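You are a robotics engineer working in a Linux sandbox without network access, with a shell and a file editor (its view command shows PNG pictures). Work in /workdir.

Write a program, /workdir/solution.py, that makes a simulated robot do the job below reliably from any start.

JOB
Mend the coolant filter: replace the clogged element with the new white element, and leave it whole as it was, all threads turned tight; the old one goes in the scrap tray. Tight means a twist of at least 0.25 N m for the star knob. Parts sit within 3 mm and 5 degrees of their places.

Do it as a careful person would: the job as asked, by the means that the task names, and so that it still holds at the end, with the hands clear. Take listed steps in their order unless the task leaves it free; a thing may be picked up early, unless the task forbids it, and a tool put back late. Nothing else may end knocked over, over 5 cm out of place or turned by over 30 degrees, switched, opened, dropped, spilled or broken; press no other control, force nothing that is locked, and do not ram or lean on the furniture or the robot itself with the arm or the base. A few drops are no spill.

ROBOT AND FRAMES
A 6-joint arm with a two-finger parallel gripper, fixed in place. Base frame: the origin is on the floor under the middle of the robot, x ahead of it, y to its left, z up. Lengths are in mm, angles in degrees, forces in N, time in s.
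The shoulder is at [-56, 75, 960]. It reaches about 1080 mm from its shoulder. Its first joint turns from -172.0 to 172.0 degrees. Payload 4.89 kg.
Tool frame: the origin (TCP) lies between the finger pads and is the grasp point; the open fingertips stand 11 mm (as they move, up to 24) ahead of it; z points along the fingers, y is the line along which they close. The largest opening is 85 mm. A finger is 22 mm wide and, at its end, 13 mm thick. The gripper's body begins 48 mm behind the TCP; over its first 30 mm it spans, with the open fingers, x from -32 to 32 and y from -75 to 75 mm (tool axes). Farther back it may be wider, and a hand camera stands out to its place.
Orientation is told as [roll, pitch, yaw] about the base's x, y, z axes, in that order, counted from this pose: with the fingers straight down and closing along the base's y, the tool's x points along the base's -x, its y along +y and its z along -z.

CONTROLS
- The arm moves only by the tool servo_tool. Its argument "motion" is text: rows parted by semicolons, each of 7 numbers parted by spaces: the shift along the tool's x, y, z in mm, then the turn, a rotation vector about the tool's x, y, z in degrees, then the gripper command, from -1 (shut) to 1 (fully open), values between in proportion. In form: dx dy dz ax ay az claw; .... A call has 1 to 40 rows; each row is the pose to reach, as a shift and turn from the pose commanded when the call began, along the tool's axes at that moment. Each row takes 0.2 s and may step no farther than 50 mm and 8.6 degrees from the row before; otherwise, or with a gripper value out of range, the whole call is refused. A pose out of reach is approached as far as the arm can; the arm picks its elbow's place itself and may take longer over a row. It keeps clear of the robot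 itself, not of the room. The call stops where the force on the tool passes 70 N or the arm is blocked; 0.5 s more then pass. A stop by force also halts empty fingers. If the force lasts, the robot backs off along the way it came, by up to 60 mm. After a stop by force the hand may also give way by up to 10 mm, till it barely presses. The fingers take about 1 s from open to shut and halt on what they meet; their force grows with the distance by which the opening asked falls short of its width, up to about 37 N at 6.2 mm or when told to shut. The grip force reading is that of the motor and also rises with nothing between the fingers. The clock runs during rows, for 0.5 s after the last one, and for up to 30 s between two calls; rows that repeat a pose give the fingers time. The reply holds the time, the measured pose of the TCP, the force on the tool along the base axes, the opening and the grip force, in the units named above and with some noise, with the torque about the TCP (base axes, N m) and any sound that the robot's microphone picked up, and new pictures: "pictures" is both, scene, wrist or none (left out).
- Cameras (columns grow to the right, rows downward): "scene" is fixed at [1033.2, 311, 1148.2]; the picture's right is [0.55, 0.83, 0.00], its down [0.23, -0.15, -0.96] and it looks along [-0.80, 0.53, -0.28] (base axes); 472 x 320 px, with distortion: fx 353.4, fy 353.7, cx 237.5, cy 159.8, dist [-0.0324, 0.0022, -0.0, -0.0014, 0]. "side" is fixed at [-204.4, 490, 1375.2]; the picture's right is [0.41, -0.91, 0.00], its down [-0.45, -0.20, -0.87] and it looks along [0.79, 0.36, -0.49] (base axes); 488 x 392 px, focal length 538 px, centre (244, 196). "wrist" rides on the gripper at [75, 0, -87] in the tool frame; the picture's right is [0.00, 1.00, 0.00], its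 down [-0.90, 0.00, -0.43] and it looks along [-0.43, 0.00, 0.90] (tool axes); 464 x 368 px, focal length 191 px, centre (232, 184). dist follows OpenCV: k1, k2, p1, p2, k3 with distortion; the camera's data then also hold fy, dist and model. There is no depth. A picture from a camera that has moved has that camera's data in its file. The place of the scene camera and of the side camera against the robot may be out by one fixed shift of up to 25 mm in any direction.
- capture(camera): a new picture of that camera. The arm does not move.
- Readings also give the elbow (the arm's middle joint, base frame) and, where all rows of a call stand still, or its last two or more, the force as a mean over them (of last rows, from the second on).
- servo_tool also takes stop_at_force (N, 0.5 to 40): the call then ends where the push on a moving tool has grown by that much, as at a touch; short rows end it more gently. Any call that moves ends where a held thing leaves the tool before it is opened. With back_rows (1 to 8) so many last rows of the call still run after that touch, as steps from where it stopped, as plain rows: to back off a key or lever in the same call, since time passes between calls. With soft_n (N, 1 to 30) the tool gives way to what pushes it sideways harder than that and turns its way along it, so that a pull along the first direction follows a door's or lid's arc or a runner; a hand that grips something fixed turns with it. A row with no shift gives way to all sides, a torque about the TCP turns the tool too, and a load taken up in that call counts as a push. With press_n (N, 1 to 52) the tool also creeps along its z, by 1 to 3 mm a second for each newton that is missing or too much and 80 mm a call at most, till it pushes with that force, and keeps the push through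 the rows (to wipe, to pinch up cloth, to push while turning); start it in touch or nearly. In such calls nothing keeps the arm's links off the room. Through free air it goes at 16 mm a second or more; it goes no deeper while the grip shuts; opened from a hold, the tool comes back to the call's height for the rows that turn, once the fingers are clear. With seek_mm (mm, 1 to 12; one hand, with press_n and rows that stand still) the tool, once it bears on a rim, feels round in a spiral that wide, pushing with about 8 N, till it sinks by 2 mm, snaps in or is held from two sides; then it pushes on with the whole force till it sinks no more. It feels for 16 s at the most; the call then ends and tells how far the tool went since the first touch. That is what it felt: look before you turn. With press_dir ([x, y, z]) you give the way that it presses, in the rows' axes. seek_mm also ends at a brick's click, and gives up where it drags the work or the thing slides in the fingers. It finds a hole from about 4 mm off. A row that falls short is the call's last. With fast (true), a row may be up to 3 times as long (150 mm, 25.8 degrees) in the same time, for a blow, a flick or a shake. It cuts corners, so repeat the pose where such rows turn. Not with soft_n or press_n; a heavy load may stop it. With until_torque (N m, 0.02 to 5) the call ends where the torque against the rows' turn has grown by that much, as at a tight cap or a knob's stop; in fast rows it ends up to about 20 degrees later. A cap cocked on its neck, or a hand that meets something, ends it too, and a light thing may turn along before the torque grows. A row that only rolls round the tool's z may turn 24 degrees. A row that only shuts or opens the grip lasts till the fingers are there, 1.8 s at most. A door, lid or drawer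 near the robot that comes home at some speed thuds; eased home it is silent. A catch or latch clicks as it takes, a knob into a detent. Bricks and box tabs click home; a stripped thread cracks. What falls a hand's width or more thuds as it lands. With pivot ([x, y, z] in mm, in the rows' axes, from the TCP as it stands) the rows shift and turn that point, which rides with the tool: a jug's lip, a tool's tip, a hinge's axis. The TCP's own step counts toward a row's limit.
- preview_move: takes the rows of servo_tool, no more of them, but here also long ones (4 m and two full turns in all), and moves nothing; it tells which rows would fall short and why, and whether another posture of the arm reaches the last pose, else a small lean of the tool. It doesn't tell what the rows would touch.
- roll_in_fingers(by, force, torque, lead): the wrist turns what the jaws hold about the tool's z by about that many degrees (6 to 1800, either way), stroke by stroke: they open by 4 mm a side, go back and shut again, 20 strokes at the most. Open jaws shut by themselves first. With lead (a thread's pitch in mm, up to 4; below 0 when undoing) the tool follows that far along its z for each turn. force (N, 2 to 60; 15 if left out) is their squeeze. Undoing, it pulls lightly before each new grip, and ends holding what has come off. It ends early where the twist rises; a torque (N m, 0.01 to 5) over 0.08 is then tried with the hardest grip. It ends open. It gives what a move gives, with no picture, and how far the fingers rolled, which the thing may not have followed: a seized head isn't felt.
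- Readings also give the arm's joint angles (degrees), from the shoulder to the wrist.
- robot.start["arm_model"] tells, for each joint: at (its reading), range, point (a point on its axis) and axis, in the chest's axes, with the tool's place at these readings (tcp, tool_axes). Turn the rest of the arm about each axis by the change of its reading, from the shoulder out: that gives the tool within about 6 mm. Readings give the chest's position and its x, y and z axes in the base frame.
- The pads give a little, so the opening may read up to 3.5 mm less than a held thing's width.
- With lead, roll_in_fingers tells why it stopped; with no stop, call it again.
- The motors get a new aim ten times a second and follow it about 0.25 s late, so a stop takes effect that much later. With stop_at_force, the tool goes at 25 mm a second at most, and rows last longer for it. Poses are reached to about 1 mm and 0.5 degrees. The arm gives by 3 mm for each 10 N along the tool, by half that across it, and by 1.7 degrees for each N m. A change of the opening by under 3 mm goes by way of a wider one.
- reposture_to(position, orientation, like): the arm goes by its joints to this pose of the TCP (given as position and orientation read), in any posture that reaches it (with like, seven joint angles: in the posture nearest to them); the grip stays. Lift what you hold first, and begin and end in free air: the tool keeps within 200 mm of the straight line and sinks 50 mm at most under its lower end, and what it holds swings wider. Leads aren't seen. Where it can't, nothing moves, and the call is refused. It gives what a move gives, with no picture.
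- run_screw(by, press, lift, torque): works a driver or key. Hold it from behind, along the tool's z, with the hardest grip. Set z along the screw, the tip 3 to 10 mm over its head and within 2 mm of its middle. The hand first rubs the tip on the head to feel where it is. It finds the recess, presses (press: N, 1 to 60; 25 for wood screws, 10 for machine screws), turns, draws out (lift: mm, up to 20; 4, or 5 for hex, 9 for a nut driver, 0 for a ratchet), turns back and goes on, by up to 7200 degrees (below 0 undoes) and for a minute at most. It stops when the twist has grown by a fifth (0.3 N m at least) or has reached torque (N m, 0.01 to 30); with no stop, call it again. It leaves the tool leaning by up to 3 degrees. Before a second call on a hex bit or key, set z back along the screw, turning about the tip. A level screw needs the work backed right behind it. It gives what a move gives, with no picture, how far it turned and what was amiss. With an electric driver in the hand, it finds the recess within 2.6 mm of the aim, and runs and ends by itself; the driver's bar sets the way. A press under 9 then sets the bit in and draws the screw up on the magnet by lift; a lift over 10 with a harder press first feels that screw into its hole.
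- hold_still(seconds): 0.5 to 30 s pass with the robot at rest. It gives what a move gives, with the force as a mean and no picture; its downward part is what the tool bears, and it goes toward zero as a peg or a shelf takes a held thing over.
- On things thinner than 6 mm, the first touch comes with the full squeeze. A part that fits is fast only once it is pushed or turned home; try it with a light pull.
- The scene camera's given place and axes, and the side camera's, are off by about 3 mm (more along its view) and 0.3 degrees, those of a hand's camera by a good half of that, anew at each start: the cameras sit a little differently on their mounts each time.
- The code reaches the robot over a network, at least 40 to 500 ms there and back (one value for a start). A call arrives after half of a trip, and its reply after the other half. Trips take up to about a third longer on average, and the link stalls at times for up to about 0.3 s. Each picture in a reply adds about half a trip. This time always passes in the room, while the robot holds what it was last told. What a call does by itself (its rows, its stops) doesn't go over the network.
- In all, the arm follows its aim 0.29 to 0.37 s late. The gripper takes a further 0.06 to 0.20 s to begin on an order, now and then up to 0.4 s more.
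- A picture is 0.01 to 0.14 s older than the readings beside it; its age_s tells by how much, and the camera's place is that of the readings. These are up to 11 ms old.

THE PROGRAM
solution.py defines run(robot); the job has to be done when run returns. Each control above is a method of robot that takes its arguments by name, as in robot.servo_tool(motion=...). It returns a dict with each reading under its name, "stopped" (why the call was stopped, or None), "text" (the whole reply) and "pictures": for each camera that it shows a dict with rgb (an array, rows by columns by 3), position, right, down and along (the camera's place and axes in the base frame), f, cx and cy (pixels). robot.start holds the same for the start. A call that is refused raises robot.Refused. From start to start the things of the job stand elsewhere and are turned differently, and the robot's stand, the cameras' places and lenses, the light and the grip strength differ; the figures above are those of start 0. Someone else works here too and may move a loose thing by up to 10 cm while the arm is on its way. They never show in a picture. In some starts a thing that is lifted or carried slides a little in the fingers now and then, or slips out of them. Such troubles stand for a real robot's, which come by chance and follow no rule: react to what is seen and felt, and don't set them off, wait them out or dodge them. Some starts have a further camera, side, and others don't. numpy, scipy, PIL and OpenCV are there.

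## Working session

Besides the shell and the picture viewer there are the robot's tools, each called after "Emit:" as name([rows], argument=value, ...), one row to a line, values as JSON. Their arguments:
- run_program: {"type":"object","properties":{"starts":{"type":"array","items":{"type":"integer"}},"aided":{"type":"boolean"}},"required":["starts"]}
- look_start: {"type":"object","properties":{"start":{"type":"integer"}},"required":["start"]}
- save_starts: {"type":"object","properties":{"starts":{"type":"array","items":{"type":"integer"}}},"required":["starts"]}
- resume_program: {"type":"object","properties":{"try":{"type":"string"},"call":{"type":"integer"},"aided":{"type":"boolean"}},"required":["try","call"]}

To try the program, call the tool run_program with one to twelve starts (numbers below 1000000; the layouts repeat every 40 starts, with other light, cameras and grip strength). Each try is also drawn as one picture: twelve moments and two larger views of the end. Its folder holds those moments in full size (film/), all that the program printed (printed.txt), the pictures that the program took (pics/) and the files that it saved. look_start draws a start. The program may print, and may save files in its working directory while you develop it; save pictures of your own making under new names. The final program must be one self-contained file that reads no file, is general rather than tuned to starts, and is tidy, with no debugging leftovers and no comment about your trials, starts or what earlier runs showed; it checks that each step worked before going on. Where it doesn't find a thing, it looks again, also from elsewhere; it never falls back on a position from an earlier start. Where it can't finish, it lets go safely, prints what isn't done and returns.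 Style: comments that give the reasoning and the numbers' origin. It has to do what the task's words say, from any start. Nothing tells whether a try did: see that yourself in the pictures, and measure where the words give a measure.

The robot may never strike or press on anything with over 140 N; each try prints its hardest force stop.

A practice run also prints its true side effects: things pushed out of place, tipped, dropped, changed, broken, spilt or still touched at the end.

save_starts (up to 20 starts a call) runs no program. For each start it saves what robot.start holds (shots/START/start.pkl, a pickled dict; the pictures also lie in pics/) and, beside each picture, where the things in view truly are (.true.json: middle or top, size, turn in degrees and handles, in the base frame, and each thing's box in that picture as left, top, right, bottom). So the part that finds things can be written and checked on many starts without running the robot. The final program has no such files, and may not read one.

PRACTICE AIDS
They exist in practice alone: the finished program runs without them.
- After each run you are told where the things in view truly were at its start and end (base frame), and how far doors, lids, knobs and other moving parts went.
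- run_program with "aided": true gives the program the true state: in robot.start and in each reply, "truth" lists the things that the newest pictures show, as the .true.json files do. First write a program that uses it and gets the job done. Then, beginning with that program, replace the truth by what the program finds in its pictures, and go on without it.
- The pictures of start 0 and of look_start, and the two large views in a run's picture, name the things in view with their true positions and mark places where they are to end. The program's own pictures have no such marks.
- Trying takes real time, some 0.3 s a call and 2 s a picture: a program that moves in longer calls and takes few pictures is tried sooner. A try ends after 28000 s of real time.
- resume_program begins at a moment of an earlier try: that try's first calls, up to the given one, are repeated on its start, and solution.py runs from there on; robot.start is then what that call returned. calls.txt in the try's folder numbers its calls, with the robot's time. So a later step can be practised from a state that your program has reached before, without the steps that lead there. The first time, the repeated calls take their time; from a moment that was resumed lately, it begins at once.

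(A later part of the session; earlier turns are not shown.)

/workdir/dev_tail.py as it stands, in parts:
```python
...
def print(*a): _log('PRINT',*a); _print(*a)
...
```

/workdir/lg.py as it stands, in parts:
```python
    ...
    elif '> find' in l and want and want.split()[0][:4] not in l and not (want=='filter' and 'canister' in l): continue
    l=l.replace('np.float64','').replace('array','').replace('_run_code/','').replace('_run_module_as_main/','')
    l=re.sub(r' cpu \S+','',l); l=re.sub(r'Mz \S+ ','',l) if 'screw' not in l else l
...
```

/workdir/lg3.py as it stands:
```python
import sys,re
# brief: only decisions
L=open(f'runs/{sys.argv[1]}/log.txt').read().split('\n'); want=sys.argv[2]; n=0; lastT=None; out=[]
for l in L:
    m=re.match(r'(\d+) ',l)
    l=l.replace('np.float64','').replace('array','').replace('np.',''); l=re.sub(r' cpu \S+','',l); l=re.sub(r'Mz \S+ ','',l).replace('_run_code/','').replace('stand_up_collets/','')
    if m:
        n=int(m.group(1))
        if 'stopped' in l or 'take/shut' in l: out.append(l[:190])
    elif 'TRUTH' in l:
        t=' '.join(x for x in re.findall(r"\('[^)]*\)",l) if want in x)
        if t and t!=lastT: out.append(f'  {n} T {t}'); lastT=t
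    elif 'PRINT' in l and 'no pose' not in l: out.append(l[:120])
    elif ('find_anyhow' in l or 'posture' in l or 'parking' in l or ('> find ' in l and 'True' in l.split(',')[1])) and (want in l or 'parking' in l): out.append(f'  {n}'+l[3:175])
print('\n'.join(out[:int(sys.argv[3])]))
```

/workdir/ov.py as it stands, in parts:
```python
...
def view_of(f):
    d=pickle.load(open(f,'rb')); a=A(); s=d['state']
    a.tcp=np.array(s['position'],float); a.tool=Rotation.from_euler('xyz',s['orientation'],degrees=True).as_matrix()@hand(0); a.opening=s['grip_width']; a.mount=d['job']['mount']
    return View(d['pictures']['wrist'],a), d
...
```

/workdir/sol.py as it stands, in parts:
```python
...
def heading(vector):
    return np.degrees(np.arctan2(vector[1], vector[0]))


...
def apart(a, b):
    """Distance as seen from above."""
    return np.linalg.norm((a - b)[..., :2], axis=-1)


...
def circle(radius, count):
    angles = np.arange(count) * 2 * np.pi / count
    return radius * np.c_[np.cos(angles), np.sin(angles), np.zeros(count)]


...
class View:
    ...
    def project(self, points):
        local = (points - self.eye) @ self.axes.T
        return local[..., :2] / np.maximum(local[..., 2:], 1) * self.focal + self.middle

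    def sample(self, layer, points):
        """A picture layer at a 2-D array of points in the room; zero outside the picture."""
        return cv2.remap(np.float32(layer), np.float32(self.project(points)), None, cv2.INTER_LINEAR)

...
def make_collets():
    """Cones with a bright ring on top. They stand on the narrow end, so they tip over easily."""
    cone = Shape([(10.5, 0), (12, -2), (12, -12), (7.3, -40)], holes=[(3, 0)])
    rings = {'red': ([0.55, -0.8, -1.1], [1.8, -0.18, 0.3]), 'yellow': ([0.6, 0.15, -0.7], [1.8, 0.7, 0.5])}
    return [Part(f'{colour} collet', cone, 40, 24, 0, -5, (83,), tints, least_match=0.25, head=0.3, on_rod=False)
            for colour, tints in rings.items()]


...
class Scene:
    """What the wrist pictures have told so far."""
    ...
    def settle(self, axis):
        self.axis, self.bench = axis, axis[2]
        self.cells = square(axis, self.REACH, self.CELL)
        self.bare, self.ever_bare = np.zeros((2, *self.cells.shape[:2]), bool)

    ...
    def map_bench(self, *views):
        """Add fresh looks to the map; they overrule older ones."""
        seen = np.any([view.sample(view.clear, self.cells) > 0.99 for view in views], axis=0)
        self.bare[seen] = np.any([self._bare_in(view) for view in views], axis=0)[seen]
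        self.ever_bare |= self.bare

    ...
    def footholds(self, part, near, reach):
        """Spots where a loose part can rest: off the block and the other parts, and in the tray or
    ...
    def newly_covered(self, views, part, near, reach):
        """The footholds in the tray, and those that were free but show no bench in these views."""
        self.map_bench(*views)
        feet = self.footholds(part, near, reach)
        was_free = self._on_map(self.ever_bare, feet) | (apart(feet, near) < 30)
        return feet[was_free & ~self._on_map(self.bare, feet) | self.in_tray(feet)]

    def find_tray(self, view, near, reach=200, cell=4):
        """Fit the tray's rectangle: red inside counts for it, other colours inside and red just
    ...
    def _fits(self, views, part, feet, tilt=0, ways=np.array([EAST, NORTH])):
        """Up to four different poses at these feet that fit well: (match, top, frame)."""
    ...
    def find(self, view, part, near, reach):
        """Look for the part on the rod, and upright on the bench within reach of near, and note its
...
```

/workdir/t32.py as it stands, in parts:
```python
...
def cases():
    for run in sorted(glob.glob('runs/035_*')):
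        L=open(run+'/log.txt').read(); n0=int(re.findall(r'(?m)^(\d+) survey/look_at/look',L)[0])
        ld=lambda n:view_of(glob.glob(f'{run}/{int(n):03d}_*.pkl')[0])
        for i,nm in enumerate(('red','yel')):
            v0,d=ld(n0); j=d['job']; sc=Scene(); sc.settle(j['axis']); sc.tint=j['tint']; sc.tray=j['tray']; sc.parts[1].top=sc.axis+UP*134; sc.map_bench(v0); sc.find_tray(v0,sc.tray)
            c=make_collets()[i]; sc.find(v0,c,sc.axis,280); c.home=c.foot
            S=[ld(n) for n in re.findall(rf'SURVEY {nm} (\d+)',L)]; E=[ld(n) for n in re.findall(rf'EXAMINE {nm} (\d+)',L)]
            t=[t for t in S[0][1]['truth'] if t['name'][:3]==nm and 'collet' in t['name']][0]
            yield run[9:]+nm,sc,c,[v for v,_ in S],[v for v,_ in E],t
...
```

Emit:
run_program(starts=[5,16,7,19,27,30,34,23,38,21], aided=true)

```text
start 5: the program ran to its end; ended at 593 s after 290 calls; force stops 0; side effects: none; picture: runs/038_start5/film.png
truly, at the start (base frame, mm): white element middle [652.0, 137.0, 776.0], turned 2.0 degrees; filter canister middle [725.0, 188.0, 827.0], turned -45.0 degrees; star knob middle [725.0, 188.0, 887.0], turned -45.0 degrees; filter scrap tray top [852.0, 74.0, 744.0], turned -45.0 degrees; green air tube middle [481.0, 455.0, 743.0]; green tube plug middle [559.0, 560.0, 747.0], turned -45.0 degrees; black air tube middle [528.0, 401.0, 743.0]; green tube plug middle [585.0, 533.0, 747.0], turned -45.0 degrees; black tube plug middle [609.0, 509.0, 747.0], turned -45.0 degrees; black tube plug middle [636.0, 482.0, 747.0], turned -45.0 degrees
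truly, at the end (base frame, mm): white element middle [725.0, 187.0, 822.0], turned 3.0 degrees; filter canister middle [724.0, 188.0, 827.0], turned -49.0 degrees; star knob middle [725.0, 188.0, 887.0], turned 162.0 degrees; clogged element middle [849.0, 80.0, 780.0], turned 21.0 degrees; filter scrap tray top [852.0, 74.0, 744.0], turned -45.0 degrees; yellow-ringed collet middle [926.0, 269.0, 760.0], turned -47.0 degrees; filter leaflet middle [1050.0, 404.0, 873.0], turned -48.0 degrees; scrap tray middle [852.0, 74.0, 755.0], turned -45.0 degrees; red-ringed collet middle [714.0, 396.0, 760.0], turned -47.0 degrees; black tube plug middle [636.0, 482.0, 747.0], turned -45.0 degrees
SABOTAGE clogged element [639. 388. 740.]
The clogged element: it slipped out of the fingers; looking again.
The clogged element: it slipped out of the fingers; looking again.
The filter is mended; the knob was tightened with 0.42 N m.

start 16: the program ran to its end; ended at 547 s after 243 calls; force stops 1, the hardest at 70 N; side effects: none; picture: runs/038_start16/film.png
truly, at the start (base frame, mm): white element middle [845.0, 71.0, 776.0], turned 102.0 degrees; filter canister middle [866.0, 187.0, 827.0], turned -45.0 degrees; star knob middle [866.0, 187.0, 887.0], turned -45.0 degrees; filter scrap tray top [993.0, 74.0, 744.0], turned -45.0 degrees; green air tube middle [622.0, 455.0, 743.0]; black air tube middle [669.0, 401.0, 743.0]
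truly, at the end (base frame, mm): white element middle [867.0, 188.0, 822.0], turned 111.0 degrees; filter canister middle [867.0, 187.0, 827.0], turned -45.0 degrees; star knob middle [866.0, 187.0, 887.0], turned 158.0 degrees; clogged element middle [995.0, 79.0, 780.0], turned -38.0 degrees; filter scrap tray top [994.0, 74.0, 744.0], turned -45.0 degrees; yellow-ringed collet middle [1068.0, 269.0, 760.0], turned -47.0 degrees; red-ringed collet middle [856.0, 396.0, 760.0], turned -47.0 degrees; scrap tray middle [994.0, 74.0, 755.0], turned -45.0 degrees; filter leaflet middle [1124.0, 448.0, 873.0], turned -38.0 degrees; black tube plug middle [778.0, 482.0, 747.0], turned -45.0 degrees; black air tube middle [669.0, 401.0, 743.0]
The clogged element: the hand ran into something; looking again.
The filter is mended; the knob was tightened with 0.39 N m.

start 7: the program ran to its end; ended at 593 s after 288 calls; force stops 0; side effects: none; picture: runs/038_start7/film.png
truly, at the start (base frame, mm): white element middle [271.0, -620.0, 776.0], turned -175.0 degrees; filter canister middle [223.0, -760.0, 827.0], turned -135.0 degrees; star knob middle [223.0, -760.0, 887.0], turned -135.0 degrees; filter scrap tray top [110.0, -887.0, 744.0], turned -135.0 degrees; green air tube middle [491.0, -516.0, 743.0]; black air tube middle [436.0, -563.0, 743.0]
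truly, at the end (base frame, mm): white element middle [222.0, -761.0, 822.0], turned -33.0 degrees; filter canister middle [224.0, -760.0, 827.0], turned -135.0 degrees; star knob middle [223.0, -760.0, 887.0], turned 66.0 degrees; clogged element middle [114.0, -889.0, 780.0], turned -144.0 degrees; filter scrap tray top [110.0, -888.0, 744.0], turned -135.0 degrees; yellow-ringed collet middle [304.0, -962.0, 760.0], turned -137.0 degrees; red-ringed collet middle [431.0, -750.0, 760.0], turned -137.0 degrees; scrap tray middle [110.0, -888.0, 755.0], turned -135.0 degrees; filter leaflet middle [517.0, -976.0, 873.0], turned -134.0 degrees; black tube plug middle [518.0, -672.0, 747.0], turned -135.0 degrees; black air tube middle [436.0, -563.0, 743.0]; black tube plug middle [544.0, -645.0, 747.0], turned -135.0 degrees
SABOTAGE white element [ 338. -580.  740.]
The white element: it slipped out of the fingers; looking again.
The white element: it is no longer where it was; looking again.
The canister: it is no longer where it was; looking again.
The filter is mended; the knob was tightened with 0.44 N m.

start 19: the program ran to its end; ended at 454 s after 235 calls; force stops 0; side effects: none; picture: runs/038_start19/film.png
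truly, at the start (base frame, mm): white element middle [279.0, 815.0, 776.0], turned 124.0 degrees; filter canister middle [430.0, 745.0, 827.0], turned 0.0 degrees; star knob middle [430.0, 745.0, 887.0], turned 0.0 degrees; filter scrap tray top [600.0, 755.0, 744.0], turned 0.0 degrees; brass valve middle [784.0, 25.0, 872.0], turned -130.0 degrees
truly, at the end (base frame, mm): white element middle [431.0, 745.0, 822.0], turned 135.0 degrees; filter canister middle [431.0, 746.0, 827.0], turned 1.0 degrees; star knob middle [430.0, 745.0, 887.0], turned -151.0 degrees; clogged element middle [593.0, 764.0, 780.0], turned 37.0 degrees; filter scrap tray top [600.0, 755.0, 744.0], turned 0.0 degrees; yellow-ringed collet middle [515.0, 945.0, 760.0], turned -2.0 degrees; scrap tray middle [600.0, 755.0, 755.0], turned 0.0 degrees; red-ringed collet middle [275.0, 885.0, 760.0], turned -2.0 degrees; filter leaflet middle [376.0, 1113.0, 873.0], turned -11.0 degrees; black tube plug middle [159.0, 891.0, 747.0], turned 0.0 degrees; black air tube middle [140.0, 757.0, 743.0]
SABOTAGE clogged element [380. 650. 739.]
The clogged element: it slipped out of the fingers; looking again.
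The filter is mended; the knob was tightened with 0.45 N m.

start 27: the program ran to its end; ended at 878 s after 377 calls; force stops 0; side effects: none; picture: runs/038_start27/film.png
truly, at the start (base frame, mm): white element middle [420.0, 638.0, 776.0], turned -115.0 degrees; filter canister middle [430.0, 745.0, 827.0], turned 0.0 degrees; star knob middle [430.0, 745.0, 887.0], turned 0.0 degrees; filter scrap tray top [600.0, 755.0, 744.0], turned 0.0 degrees
truly, at the end (base frame, mm): white element middle [431.0, 745.0, 822.0], turned -112.0 degrees; filter canister middle [430.0, 745.0, 827.0], turned -104.0 degrees; star knob middle [430.0, 745.0, 887.0], turned -152.0 degrees; clogged element middle [599.0, 758.0, 780.0], turned -74.0 degrees; filter scrap tray top [600.0, 755.0, 744.0], turned 0.0 degrees; yellow-ringed collet middle [515.0, 945.0, 760.0], turned -2.0 degrees; scrap tray middle [600.0, 755.0, 755.0], turned 0.0 degrees; red-ringed collet middle [271.0, 887.0, 760.0], turned 1.0 degrees; filter leaflet middle [473.0, 1119.0, 873.0], turned 9.0 degrees; black tube plug middle [159.0, 891.0, 747.0], turned 0.0 degrees
SABOTAGE clogged element [310. 690. 739.]
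The clogged element: it slipped out of the fingers; looking again.
The canister: it slipped out of the fingers; looking again.
The canister: the open hand touched something; looking again.
Looking for the canister: no pose gives that view.
Looking for the canister: no pose gives that view.
The canister: it slipped out of the fingers; looking again.
The filter is mended; the knob was tightened with 0.45 N m.

start 30: the program ran to its end; ended at 770 s after 357 calls; force stops 0; side effects: none; picture: runs/038_start30/film.png
truly, at the start (base frame, mm): white element middle [614.0, 382.0, 776.0], turned -122.0 degrees; filter canister middle [760.0, 223.0, 827.0], turned -45.0 degrees; star knob middle [760.0, 223.0, 887.0], turned -45.0 degrees; filter scrap tray top [887.0, 110.0, 744.0], turned -45.0 degrees
truly, at the end (base frame, mm): white element middle [761.0, 223.0, 822.0], turned -124.0 degrees; filter canister middle [761.0, 223.0, 827.0], turned -45.0 degrees; star knob middle [760.0, 223.0, 887.0], turned 164.0 degrees; clogged element middle [887.0, 107.0, 780.0], turned 127.0 degrees; filter scrap tray top [888.0, 110.0, 744.0], turned -45.0 degrees; yellow-ringed collet middle [962.0, 304.0, 760.0], turned -47.0 degrees; filter leaflet middle [1001.0, 514.0, 873.0], turned -34.0 degrees; scrap tray middle [888.0, 110.0, 755.0], turned -45.0 degrees; red-ringed collet middle [750.0, 431.0, 760.0], turned -47.0 degrees
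SABOTAGE clogged element [665. 308. 740.]
The clogged element: it slipped out of the fingers; looking again.
Looking for the clogged element: no pose gives that view.
Looking for the clogged element: no pose gives that view.
The filter is mended; the knob was tightened with 0.45 N m.

start 34: the program ran to its end; ended at 579 s after 274 calls; force stops 0; side effects: none; picture: runs/038_start34/film.png
truly, at the start (base frame, mm): white element middle [868.0, 391.0, 776.0], turned 75.0 degrees; filter canister middle [831.0, 294.0, 827.0], turned -45.0 degrees; star knob middle [831.0, 294.0, 887.0], turned -45.0 degrees; filter scrap tray top [958.0, 180.0, 744.0], turned -45.0 degrees
truly, at the end (base frame, mm): white element middle [830.0, 293.0, 822.0], turned -90.0 degrees; filter canister middle [831.0, 294.0, 827.0], turned -44.0 degrees; star knob middle [831.0, 294.0, 887.0], turned 167.0 degrees; clogged element middle [958.0, 182.0, 780.0], turned -55.0 degrees; filter scrap tray top [958.0, 181.0, 744.0], turned -45.0 degrees; yellow-ringed collet middle [1032.0, 375.0, 760.0], turned -47.0 degrees; scrap tray middle [958.0, 181.0, 755.0], turned -45.0 degrees; red-ringed collet middle [820.0, 502.0, 760.0], turned -47.0 degrees; filter leaflet middle [1144.0, 516.0, 873.0], turned -59.0 degrees; black tube plug middle [742.0, 588.0, 747.0], turned -45.0 degrees
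SABOTAGE white element [741. 484. 738.]
The white element: it slipped out of the fingers; looking again.
The filter is mended; the knob was tightened with 0.46 N m.

start 23: the program ran to its end; ended at 967 s after 328 calls; force stops 0; side effects: none; picture: runs/038_start23/film.png
truly, at the start (base frame, mm): white element middle [713.0, -596.0, 776.0], turned -75.0 degrees; filter canister middle [645.0, -530.0, 827.0], turned -90.0 degrees; star knob middle [645.0, -530.0, 887.0], turned -90.0 degrees; filter scrap tray top [655.0, -700.0, 744.0], turned -90.0 degrees; black air tube middle [657.0, -240.0, 743.0]
truly, at the end (base frame, mm): white element middle [646.0, -531.0, 822.0], turned -50.0 degrees; filter canister middle [645.0, -530.0, 827.0], turned -89.0 degrees; star knob middle [547.0, -437.0, 759.0], turned 139.0 degrees; clogged element middle [657.0, -693.0, 780.0], turned -95.0 degrees; filter scrap tray top [655.0, -695.0, 744.0], turned -90.0 degrees; scrap tray middle [655.0, -695.0, 755.0], turned -90.0 degrees; yellow-ringed collet middle [845.0, -615.0, 760.0], turned -92.0 degrees
The canister: it is no longer where it was; looking again.
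SABOTAGE star knob [ 730. -420.  740.]
The star knob: it slipped out of the fingers; looking again.
The star knob: the open hand touched something; looking again.
Looking for the star knob: no pose gives that view.
Looking for the star knob: no pose gives that view.
Stopped, as the star knob was not found. Not done: tighten the knob, check that the clogged element is still in the tray, check that the collets still stand.

start 38: the program ran to its end; ended at 678 s after 316 calls; force stops 0; side effects: none; picture: runs/038_start38/film.png
truly, at the start (base frame, mm): white element middle [104.0, 642.0, 776.0], turned 0.0 degrees; filter canister middle [330.0, 595.0, 827.0], turned 0.0 degrees; star knob middle [330.0, 595.0, 887.0], turned 0.0 degrees; filter scrap tray top [500.0, 605.0, 744.0], turned 0.0 degrees; red-ringed collet middle [175.0, 735.0, 760.0], turned -2.0 degrees; black air tube middle [40.0, 607.0, 743.0]; black tube plug middle [59.0, 741.0, 747.0], turned 0.0 degrees; green air tube middle [-32.0, 612.0, 743.0]; black tube plug middle [21.0, 741.0, 747.0], turned 0.0 degrees; green tube plug middle [-13.0, 741.0, 747.0], turned 0.0 degrees; scrap tray middle [500.0, 605.0, 755.0], turned 0.0 degrees; yellow-ringed collet middle [415.0, 795.0, 760.0], turned -2.0 degrees
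truly, at the end (base frame, mm): white element middle [330.0, 596.0, 822.0], turned -82.0 degrees; filter canister middle [330.0, 595.0, 827.0], turned -1.0 degrees; star knob middle [330.0, 595.0, 887.0], turned 92.0 degrees; clogged element middle [496.0, 605.0, 780.0], turned -12.0 degrees; filter scrap tray top [500.0, 605.0, 744.0], turned 0.0 degrees; filter leaflet middle [360.0, 935.0, 873.0], turned -1.0 degrees; yellow-ringed collet middle [415.0, 795.0, 760.0], turned -2.0 degrees; scrap tray middle [500.0, 605.0, 755.0], turned 0.0 degrees; red-ringed collet middle [175.0, 735.0, 760.0], turned -2.0 degrees
SABOTAGE white element [375. 720. 739.]
The white element: it slipped out of the fingers; looking again.
The white element: it is no longer where it was; looking again.
The filter is mended; the knob was tightened with 0.45 N m.

start 21: the program ran to its end; ended at 689 s after 317 calls; force stops 0; side effects: set collet tipped; set collet was pushed out of place; picture: runs/038_start21/film.png
truly, at the start (base frame, mm): white element middle [532.0, 726.0, 776.0], turned -33.0 degrees; filter canister middle [530.0, 595.0, 827.0], turned 0.0 degrees; star knob middle [530.0, 595.0, 887.0], turned 0.0 degrees; filter scrap tray top [700.0, 605.0, 744.0], turned 0.0 degrees
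truly, at the end (base frame, mm): white element middle [531.0, 594.0, 822.0], turned -39.0 degrees; filter canister middle [529.0, 595.0, 827.0], turned 68.0 degrees; star knob middle [530.0, 595.0, 887.0], turned -162.0 degrees; clogged element middle [695.0, 610.0, 780.0], turned -7.0 degrees; filter scrap tray top [700.0, 605.0, 744.0], turned 0.0 degrees; black air tube middle [240.0, 607.0, 743.0]; red-ringed collet middle [375.0, 735.0, 760.0], turned -2.0 degrees; black tube plug middle [259.0, 741.0, 747.0], turned 0.0 degrees; green air tube middle [168.0, 612.0, 743.0]; black tube plug middle [221.0, 741.0, 747.0], turned 0.0 degrees; green tube plug middle [187.0, 741.0, 747.0], turned 0.0 degrees; green tube plug middle [149.0, 741.0, 747.0], turned 0.0 degrees
The canister: it slipped out of the fingers; looking again.
The canister: it slipped out of the fingers; looking again.
Looking for the canister: no pose gives that view.
Looking for the canister: no pose gives that view.
Looking for the yellow collet: no pose gives that view.
Looking for the yellow collet: no pose gives that view.
Stopped, as the yellow collet was not found. Not done: check that the collets still stand.
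```

```bash
cd /workdir; cat lg.py | head -20; grep -n "PRINT" runs/038_start16/log.txt; n=$(grep -n "ran into" runs/038_start16/log.txt | head -1 | cut -d: -f1); sed -n "$((n-22)),$((n+8))p" runs/038_start16/log.txt | sed 's/np.float64//g; s/array//g' | cut -c1-300
```

```text
import sys,re
# lg.py RUN FROM TO [truthname]
L=open(f'runs/{sys.argv[1]}/log.txt').read().split('\n'); a,b=int(sys.argv[2]),int(sys.argv[3]); want=sys.argv[4] if len(sys.argv)>4 else ''
n=0
for l in L:
    m=re.match(r'(\d+) ',l)
    if m: n=int(m.group(1))
    if not a<=n<=b or 'find_tray' in l: continue
    if 'TRUTH' in l:
        l='   T '+' '.join(x for x in re.findall(r"\('[^)]*\)",l) if want in x)
    elif '> find' in l and want and want.split()[0][:4] not in l and not (want=='filter' and 'canister' in l): continue
    l=l.replace('np.float64','').replace('array','').replace('_run_code/','').replace('_run_module_as_main/','')
    l=re.sub(r' cpu \S+','',l); l=re.sub(r'Mz \S+ ','',l) if 'screw' not in l else l
    print(l[:210])
183:PRINT The clogged element: the hand ran into something; looking again.
421:PRINT The filter is mended; the knob was tightened with 0.39 N m.
   > find_tray (np.True_, ([995. ,  76.6, 739. ]), 138) cpu 0.1
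   > find ('star knob', np.True_, 9, ([781. , 384.3, 765. ]), 'tilt', 0, '', 'spin', 28, False, 0.53) cpu 0.1
   > find ('canister', np.True_, 9, ([745.2, 260.3, 833. ]), 'tilt', 0, '', 'spin', 8, False, 0.46) cpu 0.0
   > find ('white element', np.True_, 9, ([845.1,  70.9, 811. ]), 'tilt', 0, '', 'spin', 0, False, 0.56) cpu 0.0
   > find ('clogged element', np.True_, 130, ([866.4, 186.4, 861.1]), 'tilt', 0, '', 'spin', 0, True, 0.47) cpu 0.1
   > posture ('clogged element', 0, -32, 'room', (43.9)) cpu 0.1
102 scrap_clogged/grip/open 232.3 [827.8, 177.3, 1076.9] [0.1, -0.3, 13.0] F [0.04, 0.1, -0.12] Mz 0.01 w 62.6 
103 grip/travel/move 234.2 [867.5, 186.8, 944.0] [-0.2, -31.7, 13.1] F [-0.5, -0.6, -0.8] Mz -0.01 w 62.6 
104 grip/travel/move 235.7 [865.0, 187.6, 897.4] [-0.2, -31.9, 13.1] F [0.6, 0.4, -0.7] Mz -0.02 w 62.6 
105 scrap_clogged/grip/look 236.9 [865.0, 187.5, 897.7] [-0.2, -31.9, 13.1] F [-0.07, 0.28, 0.0] Mz 0.01 w 62.6 
   TRUTH [('white el', [845.0, 71.0, 776.0], 0), ('filter c', [746.0, 261.0, 787.0], 0), ('star kno', [781.0, 385.0, 753.0], 0), ('clogged ', [866.0, 187.0, 822.0], 0), ('scrap tr', [993.0, 74.0, 755.0], 0), ('red-ring', [856.0, 396.0, 760.0], 0), ('yellow-r', [1068.0, 269.0, 760.0], 0)]
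   > find ('clogged element', np.True_, 12, ([866.2, 186.9, 856.7]), 'tilt', 0, '', 'spin', 0, True, 0.42) cpu 0.0
106 grip/take/move 240.4 [867.4, 188.0, 845.7] [0.4, -32.2, 12.8] F [0.4, -0.3, 0.1] Mz -0.02 w 62.6 
107 grip/take/shut 242.3 [867.4, 187.9, 845.7] [0.4, -32.2, 12.8] F [-0.19, -0.17, 0.15] Mz 0.02 w 39.6 
108 lift/rise/move 244.8 [866.9, 187.9, 974.8] [0.4, -32.1, 12.8] F [-0.9, -0.7, -1.1] Mz 0.0 w 39.6 
109 lift/check_hold/look 246.1 [867.1, 187.7, 974.9] [0.4, -32.2, 12.8] F [0.23, -0.09, -0.69] Mz 0.04 w 39.6 
   TRUTH [('white el', [845.0, 71.0, 776.0], 0), ('filter c', [746.0, 261.0, 787.0], 0), ('star kno', [781.0, 385.0, 753.0], 0), ('clogged ', [866.0, 188.0, 951.0], 0), ('scrap tr', [993.0, 74.0, 755.0], 0), ('red-ring', [856.0, 396.0, 760.0], 0), ('yellow-r', [1068.0, 269.0, 760.0], 0)]
   > check_hold ('clogged element', ([ -4.7,  -0. , -10. ]), (-32.2), ([865.8, 187.3, 985.9])) cpu 0.1
   > parking_place (([836.2, 317.1, 739. ]), np.float32(57.937996)) cpu 0.0
110 _sab/place_top/move 248.2 [838.5, 316.6, 972.9] [0.3, -32.2, 12.8] F [-0.7, 0.9, -0.6] Mz 0.03 w 39.6 
111 scrap/_sab/move 252.3 [834.9, 316.9, 973.0] [-0.1, -49.3, 119.1] F [-0.1, -0.4, -1.2] Mz -0.04 w 39.6 
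112 scrap/_sab/move 254.4 [836.3, 318.2, 834.1] [1.1, -48.9, 118.0] F [1.7, -0.1, -1.7] Mz 0.07 w 39.6 ['stops so far: 1, the hardest at 70 N', 'stopped in row 4: the force on the tool passed its limit at ']
PRINT The clogged element: the hand ran into something; looking again.
113 lift/rise/move 256.9 [835.1, 316.6, 959.9] [0.7, -49.2, 118.4] F [0.7, -0.7, 0.6] Mz -0.02 w 39.6 ['stops so far: 1, the hardest at 70 N']
114 lift/check_hold/look 258.1 [835.2, 316.7, 959.8] [0.6, -49.2, 118.5] F [0.03, 0.04, -0.69] Mz 0.02 w 39.6 ['stops so far: 1, the hardest at 70 N']
   TRUTH [('white el', [845.0, 71.0, 776.0], 0), ('filter c', [746.0, 261.0, 787.0], 0), ('star kno', [781.0, 385.0, 753.0], 0), ('clogged ', [833.0, 322.0, 937.0], 17), ('red-ring', [856.0, 396.0, 760.0], 0), ('yellow-r', [1068.0, 269.0, 760.0], 0), ('scrap tr', [993.0, 74.0, 755.0], 0)]
   > check_hold ('clogged element', ([ -4.7,  -0. , -10. ]), (-32.2), ([837.5, 312.8, 969.9])) cpu 0.1
115 lift/rise/move 259.9 [835.1, 317.1, 975.1] [0.7, -49.3, 118.4] F [-0.4, -0.4, -0.6] Mz -0.01 w 39.6 ['stops so far: 1, the hardest at 70 N']
116 lift/check_hold/look 261.1 [835.0, 317.2, 975.4] [0.6, -49.2, 118.5] F [0.22, -0.17, -0.56] Mz -0.01 w 39.6 ['stops so far: 1, the hardest at 70 N']
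   TRUTH [('white el', [845.0, 71.0, 776.0], 0), ('filter c', [746.0, 261.0, 787.0], 0), ('star kno', [781.0, 385.0, 753.0], 0), ('clogged ', [832.0, 322.0, 952.0], 17), ('red-ring', [856.0, 396.0, 760.0], 0), ('yellow-r', [1068.0, 269.0, 760.0], 0), ('scrap tr', [993.0, 74.0, 755.0], 0)]
   > check_hold ('clogged element', ([ -4.7,  -0. , -10. ]), (-32.2), ([837.3, 313.3, 985.5])) cpu 0.1
```

```bash
cd /workdir; python3 lg3.py 038_start23 star 200 | sed -n '/SABOTAGE/,$p' | cut -c1-200 | head -40; echo =====; python3 lg3.py 038_start21 yel 100 | grep -v "^[0-9]* .*\(unscrew\|screw_on\|regrip\)" | cut -c1-200 | head -50
```

```text
PRINT SABOTAGE star knob [ 730. -420.  740.]
PRINT The star knob: it slipped out of the fingers; looking again.
  182 T ('star kno', [767.0, -599.0, 753.0], 180)
  182> find ('star knob', True_, 280, ([ 763. , -591.3,  766. ]), 'tilt', 0, '', 'spin', 27, False, 0.5)
  189> find_anyhow ('star knob', True_, 289, ([ 767.3, -599.7,  740. ]), 'foot', ([ 767.3, -599.7,  740. ]), 'tilt', 180, 32, 'spin', 148, [0.56, 0.45, 0.51])
  189> posture ('star knob', -22, -16, 'room', (16.0))
194 grip_fallen/take/shut 437.4 [765.1, -597.1, 768.1] [-0.1, -16.2, -62.3] F [-0.06, 0.1, 1.43] w 42.2 
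  196 T ('star kno', [767.0, -600.0, 953.0], 180)
  196> parking_place (([ 685. , -390.1,  740. ]), float32(74.95349))
  196> parking_place (([ 560. , -385.1,  740. ]), float32(64.92249))
  196> posture ('star knob', -90, -16, 'room', (20.8))
  198 T ('star kno', [560.0, -385.0, 952.0], 180)
200 set_down/place_top/move 452.4 [561.6, -383.4, 768.1] [0.1, -16.1, -127.5] F [-0.2, -0.5, 1.3] w 42.2 ['stopped in row 2: the force on the tool changed by as much a']
  201 T ('star kno', [560.0, -385.0, 753.0], 180)
  206> find ('star knob', True_, 130, ([ 556.7, -383.2,  766. ]), 'tilt', 0, '', 'spin', 23, False, 0.55)
  213> find_anyhow ('star knob', True_, 289, ([ 559.9, -385.9,  740. ]), 'foot', ([ 559.9, -385.9,  740. ]), 'tilt', 180, 146, 'spin', 143, [0.59, 0.55, 0.55])
  213> posture ('star knob', 30, 45, 'room', (15.7))
218 grip_fallen/take/shut 505.9 [568.2, -386.5, 767.1] [0.1, 44.6, -7.2] F [0.13, 0.03, 0.23] w 42.3 
  220 T ('star kno', [561.0, -386.0, 953.0], 180)
  220> parking_place (([ 695. , -390.1,  740. ]), float32(75.9845))
  220> parking_place (([ 545. , -460.1,  740. ]), float32(55.0))
  220> posture ('star knob', -72, -45, 'room', (3.0))
  223 T ('star kno', [548.0, -453.0, 940.0], 91)
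225 set_down/place_top/move 525.1 [554.0, -439.9, 768.1] [-0.1, -45.7, -113.3] F [-0.3, 0.3, 1.1] w 41.4 ['stopped in row 2: the force on the tool changed by as much a']
  226 T ('star kno', [548.0, -453.0, 760.0], 91)
  231 T ('star kno', [545.0, -451.0, 759.0], 90)
  233> find ('star knob', True_, 130, ([ 543.8, -456.6,  766. ]), 'tilt', 0, '', 'spin', 40, False, 0.41)
  240> find_anyhow ('star knob', True_, 289, ([ 544.8, -451.1,  758.6]), 'foot', ([ 542.4, -456.6,  740. ]), 'tilt', 90, 67, 'spin', -24, [0.23, 0.39, 0.33])
  240> posture ('star knob', 109, 45, 'room', (5.0))
245 grip_fallen/take/shut 589.5 [546.1, -449.5, 768.0] [-0.3, 44.9, 66.6] F [-0.05, -0.15, 0.1] w 42.1 
  247 T ('star kno', [546.0, -452.0, 940.0], 90)
  247> parking_place (([ 675. , -395.1,  740. ]), float32(72.95349))
  247> parking_place (([ 555. , -345.1,  740. ]), float32(65.0))
  247> posture ('star knob', -150, -45, 'room', (23.7))
  251 T ('star kno', [556.0, -345.0, 940.0], 180)
253 set_down/place_top/move 613.5 [565.2, -346.4, 763.5] [0.0, -45.3, 175.0] F [0.0, 0.5, 0.9] w 42.1 ['stopped in row 2: the force on the tool changed by as much a']
  254 T ('star kno', [556.0, -346.0, 761.0], 180)
  260 T ('star kno', [557.0, -346.0, 753.0], 180)
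  260> find ('star knob', True_, 130, ([ 553.3, -343.6,  766. ]), 'tilt', 0, '', 'spin', 25, False, 0.55)
  267> find_anyhow ('star knob', True_, 289, ([ 556.7, -346.2,  740. ]), 'foot', ([ 556.7, -346.2,  740. ]), 'tilt', 180, 163, 'spin', 145, [0.57, 0.53, 0.56])
=====
  2 T ('yellow-r', [615.0, 795.0, 760.0], 0)
26 grip/take/shut 55.6 [529.7, 595.8, 901.2] [0.1, 0.1, -60.1] F [1.82, 1.68, 0.16] w 38.1 
  71> parking_place (([389.8, 579.9, 739.9]), float32(72.95349))
  71> parking_place (([319.8, 689.9, 739.9]), float32(59.922493))
76 set_down/place_top/move 159.8 [320.8, 690.6, 768.0] [0.3, 0.0, 9.5] F [0.7, -0.5, 0.7] w 37.8 ['stopped in row 2: the force on the tool changed by as much a']
89 grip/take/shut 182.1 [530.2, 595.0, 858.5] [0.2, 0.0, 52.0] F [0.07, -0.11, 0.12] w 55.6 
90 lift/rise/move 184.2 [530.3, 595.1, 961.1] [0.2, -0.1, 52.0] F [0.5, -0.5, -1.0] w 0.0 ['stopped in row 7: the held thing left the tool; the commande']
PRINT The canister: it slipped out of the fingers; looking again.
99 grip/take/shut 200.7 [529.9, 595.6, 859.0] [0.1, -0.1, 51.8] F [0.07, -0.09, -0.02] w 54.6 
  101> parking_place (([389.8, 579.9, 739.9]), float32(72.95349))
105 set_down/place_top/move 212.5 [390.2, 579.8, 823.6] [-0.1, 0.2, 60.2] F [0.7, -0.4, -1.8] w 54.3 ['stopped in row 2: the force on the tool changed by as much a']
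118 grip/take/shut 232.6 [529.8, 594.9, 846.4] [0.4, -16.3, 51.6] F [0.13, 0.17, 0.02] w 39.8 
125 set_down/place_top/move 245.7 [694.9, 609.6, 804.5] [0.0, -16.5, 44.2] F [0.2, 0.7, -0.3] w 39.8 ['stopped in row 2: the force on the tool changed by as much a']
137 grip/take/shut 265.4 [531.1, 725.8, 800.4] [0.4, -0.1, 57.0] F [-0.25, 0.06, 0.04] w 39.9 
143 thread_on_rod/place_top/move 279.1 [529.9, 594.0, 846.4] [0.1, -0.1, 52.1] F [-0.5, 0.2, 0.1] w 39.9 ['stopped in row 3: the force on the tool changed by as much a']
157 grip/take/shut 301.4 [391.0, 580.7, 817.7] [0.3, -0.1, 60.7] F [-0.08, 0.08, -0.05] w 54.2 
  159> parking_place (([474.8, 729.9, 739.9]), float32(80.0))
161 fit/_sab/move 311.7 [474.9, 730.7, 991.3] [-0.7, -54.0, 107.8] F [0.3, -1.1, 0.5] w 0.0 ['heard: thud, thud', 'stopped in row 13: the held thing left the tool; the command']
PRINT The canister: it slipped out of the fingers; looking again.
  164 T ('yellow-r', [644.0, 806.0, 751.0], 83)
181 grip_fallen/take/shut 370.9 [512.6, 744.4, 779.9] [0.1, 0.0, 107.6] F [0.04, 0.0, -0.01] w 55.1 
  184> parking_place (([354.8, 574.9, 739.9]), float32(90.0))
188 set_down/place_top/move 386.1 [354.3, 575.3, 780.0] [0.1, -0.1, 152.9] F [-0.1, -1.2, -3.0] w 54.3 ['stopped in row 2: the force on the tool changed by as much a']
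211 grip_fallen/take/shut 453.4 [347.6, 577.4, 775.9] [-0.2, 45.1, 153.0] F [0.23, 0.17, 0.3] w 55.4 
  213> parking_place (([404.8, 659.9, 739.9]), float32(63.937996))
218 set_down/place_top/move 474.2 [400.6, 667.0, 794.7] [0.0, -45.1, -57.6] F [0.5, 0.6, -0.4] w 55.1 ['stopped in row 2: the force on the tool changed by as much a']
236 grip/take/shut 520.3 [404.8, 661.3, 817.1] [-0.1, -0.1, 47.6] F [-0.03, 0.04, 0.2] w 55.5 
242 thread_on_rod/place_top/move 537.2 [529.4, 594.9, 857.0] [0.0, -0.4, -167.3] F [0.6, -0.9, -2.0] w 55.5 ['stopped in row 3: the force on the tool changed by as much a']
256 grip/take/shut 561.9 [320.8, 690.1, 767.2] [0.2, 0.3, 10.1] F [0.01, 0.08, 0.06] w 37.4 
262 thread_on_rod/place_top/move 574.9 [530.3, 594.9, 911.9] [0.0, 0.0, 171.7] F [0.6, -0.2, 1.3] w 38.1 ['stopped in row 1: the force on the tool changed by as much a']
  307> find ('yellow collet', True_, 280, ([612.7, 794.8, 779.9]), 'tilt', 0, '', 'spin', 0, False, 0.43)
  313> find_anyhow ('yellow collet', False, 415, ([612.7, 794.8, 779.9]), 'foot', ([612.7, 794.8, 739.9]), 'tilt', 0, '', 'spin', 0, None)
  315> find_anyhow ('yellow collet', False_, 886, ([612.7, 794.8, 779.9]), 'foot', ([612.7, 794.8, 739.9]), 'tilt', 0, '', 'spin', 0, None)
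  317> find_anyhow ('yellow collet', False, 1333, ([612.7, 794.8, 779.9]), 'foot', ([612.7, 794.8, 739.9]), 'tilt', 0, '', 'spin', 0, None)
PRINT Stopped, as the yellow collet was not found. Not done: check that the collets still stand.
```

```bash
cd /workdir; python3 lg.py 038_start21 305 320 yel | cut -c1-170; python3 - <<'E'
from ov import *
import glob
ims=[]
for n in (309,311,313,315):
    f=glob.glob(f'runs/038_start21/{n}_*.pkl')
    if not f: continue
    v,d=view_of(f[0]); im=np.uint8(v.rgb).copy(); p=v.project(np.array([[644,806,751.]]))[0]
    cv2.circle(im,(int(p[0]),int(p[1])),22,(0,255,0),1); ims.append(im)
cv2.imwrite('v/m.png',np.vstack([np.hstack(ims[:2]),np.hstack(ims[2:4])])[...,::-1])
E
```

```text
305 survey/look_at/look 666.6 [630.0, 550.0, 1069.3] [-0.1, -8.0, 44.0] F [0.06, 0.07, 0.1] w 60.5 
   T ('yellow-r', [644.0, 806.0, 751.0], 83)
306 survey/look_at/move 669.4 [356.9, 699.4, 1078.6] [-0.2, -0.2, 67.1] F [0.1, -0.2, -0.4] w 60.5 
307 survey/look_at/look 670.4 [357.3, 699.3, 1078.7] [-0.1, -0.2, 67.1] F [0.02, 0.2, 0.17] w 60.5 
   T ('yellow-r', [644.0, 806.0, 751.0], 83)
   > find ('yellow collet', np.True_, 280, ([612.7, 794.8, 779.9]), 'tilt', 0, '', 'spin', 0, False, 0.43)
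308 survey/look_at/move 672.7 [538.7, 686.7, 1052.4] [0.3, -15.9, 55.0] F [0.6, -0.9, 0.2] w 60.5 
309 survey/look_at/look 673.7 [538.7, 686.6, 1052.5] [0.3, -16.0, 55.0] F [0.05, -0.29, -0.1] w 60.5 
   T ('yellow-r', [644.0, 806.0, 751.0], 83)
   > find ('yellow collet', np.False_, 130, ([612.7, 794.8, 779.9]), 'tilt', 0, '', 'spin', 0, False, None)
   > find ('yellow collet', np.False_, 280, ([612.7, 794.8, 779.9]), 'tilt', 0, '', 'spin', 0, False, None)
PRINT Looking for the yellow collet: no pose gives that view.
PRINT Looking for the yellow collet: no pose gives that view.
310 survey/look_at/move 676.6 [481.3, 389.0, 1080.3] [0.1, -0.3, 43.0] F [-0.2, -0.1, 0.3] w 60.5 
311 survey/look_at/look 677.6 [481.3, 389.1, 1080.3] [0.0, -0.1, 43.0] F [0.25, 0.11, 0.2] w 60.5 
   T 
   > find ('yellow collet', False, 130, ([612.7, 794.8, 779.9]), 'tilt', 0, '', 'spin', 0, False, None)
   > find ('yellow collet', False, 280, ([612.7, 794.8, 779.9]), 'tilt', 0, '', 'spin', 0, False, None)
312 survey/look_at/move 680.3 [678.0, 548.9, 1076.5] [-0.3, 0.4, 41.5] F [-0.5, 0.4, -0.3] w 60.5 
313 survey/look_at/look 681.3 [678.3, 548.6, 1075.8] [-0.3, 0.4, 41.5] F [-0.1, -0.26, -0.29] w 60.5 
   T ('yellow-r', [644.0, 806.0, 751.0], 83)
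   > find ('yellow collet', False, 130, ([612.7, 794.8, 779.9]), 'tilt', 0, '', 'spin', 0, False, None)
   > find ('yellow collet', False, 280, ([612.7, 794.8, 779.9]), 'tilt', 0, '', 'spin', 0, False, None)
   > find_anyhow ('yellow collet', False, 415, ([612.7, 794.8, 779.9]), 'foot', ([612.7, 794.8, 739.9]), 'tilt', 0, '', 'spin', 0, None)
314 survey/look_at/move 683.7 [504.6, 701.1, 1070.5] [0.0, -8.0, 57.4] F [1.1, 0.5, 0.5] w 60.5 
315 survey/look_at/look 684.8 [504.8, 701.0, 1070.6] [0.1, -8.1, 57.4] F [0.27, 0.1, -0.15] w 60.5 
   T ('yellow-r', [644.0, 806.0, 751.0], 83)
   > find ('yellow collet', np.False_, 130, ([612.7, 794.8, 779.9]), 'tilt', 0, '', 'spin', 0, False, None)
   > find ('yellow collet', np.False_, 280, ([612.7, 794.8, 779.9]), 'tilt', 0, '', 'spin', 0, False, None)
   > find_anyhow ('yellow collet', np.False_, 886, ([612.7, 794.8, 779.9]), 'foot', ([612.7, 794.8, 739.9]), 'tilt', 0, '', 'spin', 0, None)
316 survey/look_at/move 687.7 [335.5, 580.5, 1076.7] [-0.3, -0.3, 64.8] F [0.3, -0.1, -0.2] w 60.5 
317 survey/look_at/look 688.7 [335.6, 580.6, 1076.7] [-0.2, -0.1, 64.8] F [0.01, 0.26, -0.25] w 60.5 
   T 
   > find ('yellow collet', False, 130, ([612.7, 794.8, 779.9]), 'tilt', 0, '', 'spin', 0, False, None)
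   > find ('yellow collet', False, 280, ([612.7, 794.8, 779.9]), 'tilt', 0, '', 'spin', 0, False, None)
   > find_anyhow ('yellow collet', False, 1333, ([612.7, 794.8, 779.9]), 'foot', ([612.7, 794.8, 739.9]), 'tilt', 0, '', 'spin', 0, None)
PRINT Stopped, as the yellow collet was not found. Not done: check that the collets still stand.
```

View /workdir/v/m.png

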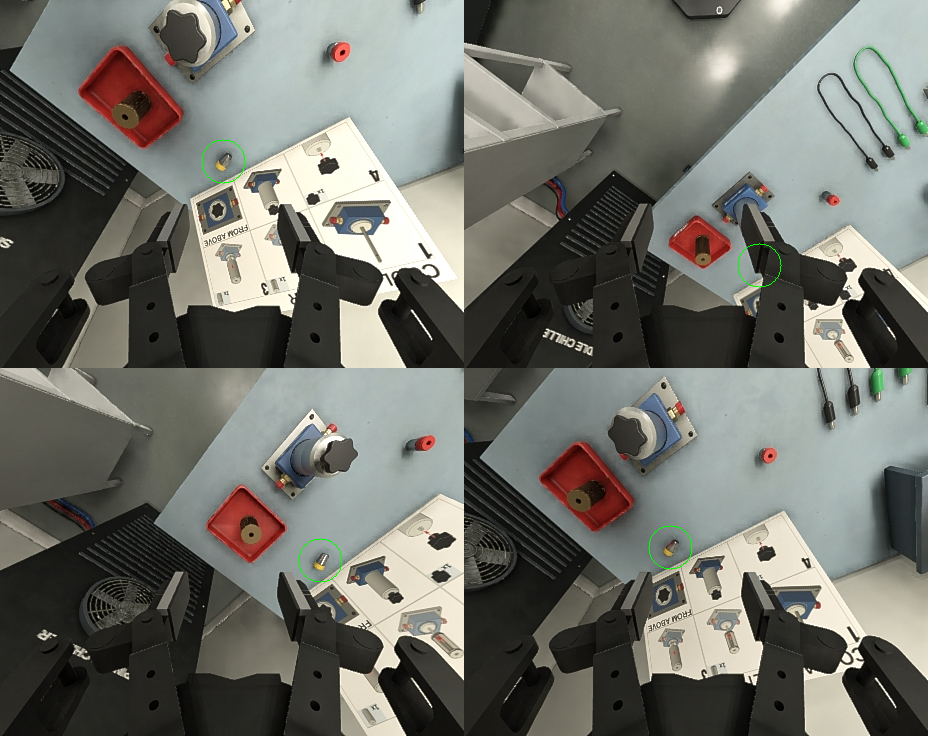

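```bash
cd /workdir; cat > t35.py <<'E'
from ov import *
import glob,re,time
np.set_printoptions(suppress=True,precision=2,linewidth=200)
run='runs/038_start21'; ld=lambda n:view_of(glob.glob(f'{run}/{int(n):03d}_*.pkl')[0])
v0,d=ld(18); j=ld(309)[1]['job']; sc=Scene(); sc.settle(j['axis']); sc.tint=j['tint']; sc.tray=j['tray']; sc.map_bench(v0); sc.find_tray(v0,sc.tray)
c=make_collets()[1]; print(sc.find(v0,c,sc.axis,280),c.top); c.home=c.foot; c.upset=True
V=[ld(n)[0] for n in (309,311,313,315)]; tc=np.array([644,806,740.])
for v in V: sc.map_bench(v)
for vs in ([V[2],V[1],V[0]],[V[3],V[2],V[1]],[V[3],V[2],V[0]],[V[0]],[V[2]],[V[3]]):
    nc=sc.newly_covered(vs,c,c.home,280); fh=sc.footholds(c,c.home,130)
    t=time.time(); f=sc._fits(vs,c,fh,83)
    print('nc near',apart(nc,tc).min().round(1),'fh near',apart(fh,tc).min().round(1),[(round(x[0],2),x[1],round(heading(x[2][:,2]))) for x in f],round(time.time()-t,1))
for v in V:
    p=np.array([[[657,812,753.],[654,811,753],[651,809,753]]]); print(v.sample(v.tint,p)-sc.tint)
E
python3 t35.py
```

```text
True [612.72 794.79 779.91]
nc near 0.8 fh near 0.8 [] 0.5
nc near 0.8 fh near 0.8 [(np.float64(0.12), array([656.19, 811.45, 753.86]), -146)] 0.7
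nc near 0.8 fh near 0.8 [(np.float64(0.2), array([656.61, 811.69, 754.2 ]), -150), (np.float64(0.26), array([660.49, 811.53, 753.89]), 19), (np.float64(0.2), array([656.46, 811.32, 753.84]), -148)] 1.0
nc near 0.8 fh near 0.8 [(np.float64(0.24), array([658.03, 812.45, 753.91]), -138), (np.float64(0.21), array([657.45, 815.93, 753.89]), 44), (np.float64(0.24), array([660.67, 794.37, 753.8 ]), -24), (np.float64(0.26), array([657.98, 811.9 , 753.88]), -148)] 0.8
nc near 0.8 fh near 0.8 [] 0.5
nc near 0.8 fh near 0.8 [(np.float64(0.25), array([658.25, 812.98, 753.88]), -144), (np.float64(0.3), array([660.63, 811.9 , 753.87]), 20), (np.float64(0.16), array([661.97, 824.82, 753.89]), 65), (np.float64(0.21), array([658.61, 814.24, 753.87]), -131)] 0.7
[[[ 0.99  0.27 -0.15]
  [ 0.77  0.18 -0.25]
  [ 0.49  0.09 -0.42]]]
[[[ 0.24  0.02 -1.83]
  [ 0.23  0.01 -1.77]
  [ 0.22  0.   -1.82]]]
[[[ 1.01  0.29 -0.14]
  [ 0.92  0.25 -0.16]
  [ 0.64  0.14 -0.26]]]
[[[ 1.01  0.27 -0.33]
  [ 0.82  0.2  -0.42]
  [ 0.54  0.09 -0.53]]]
```

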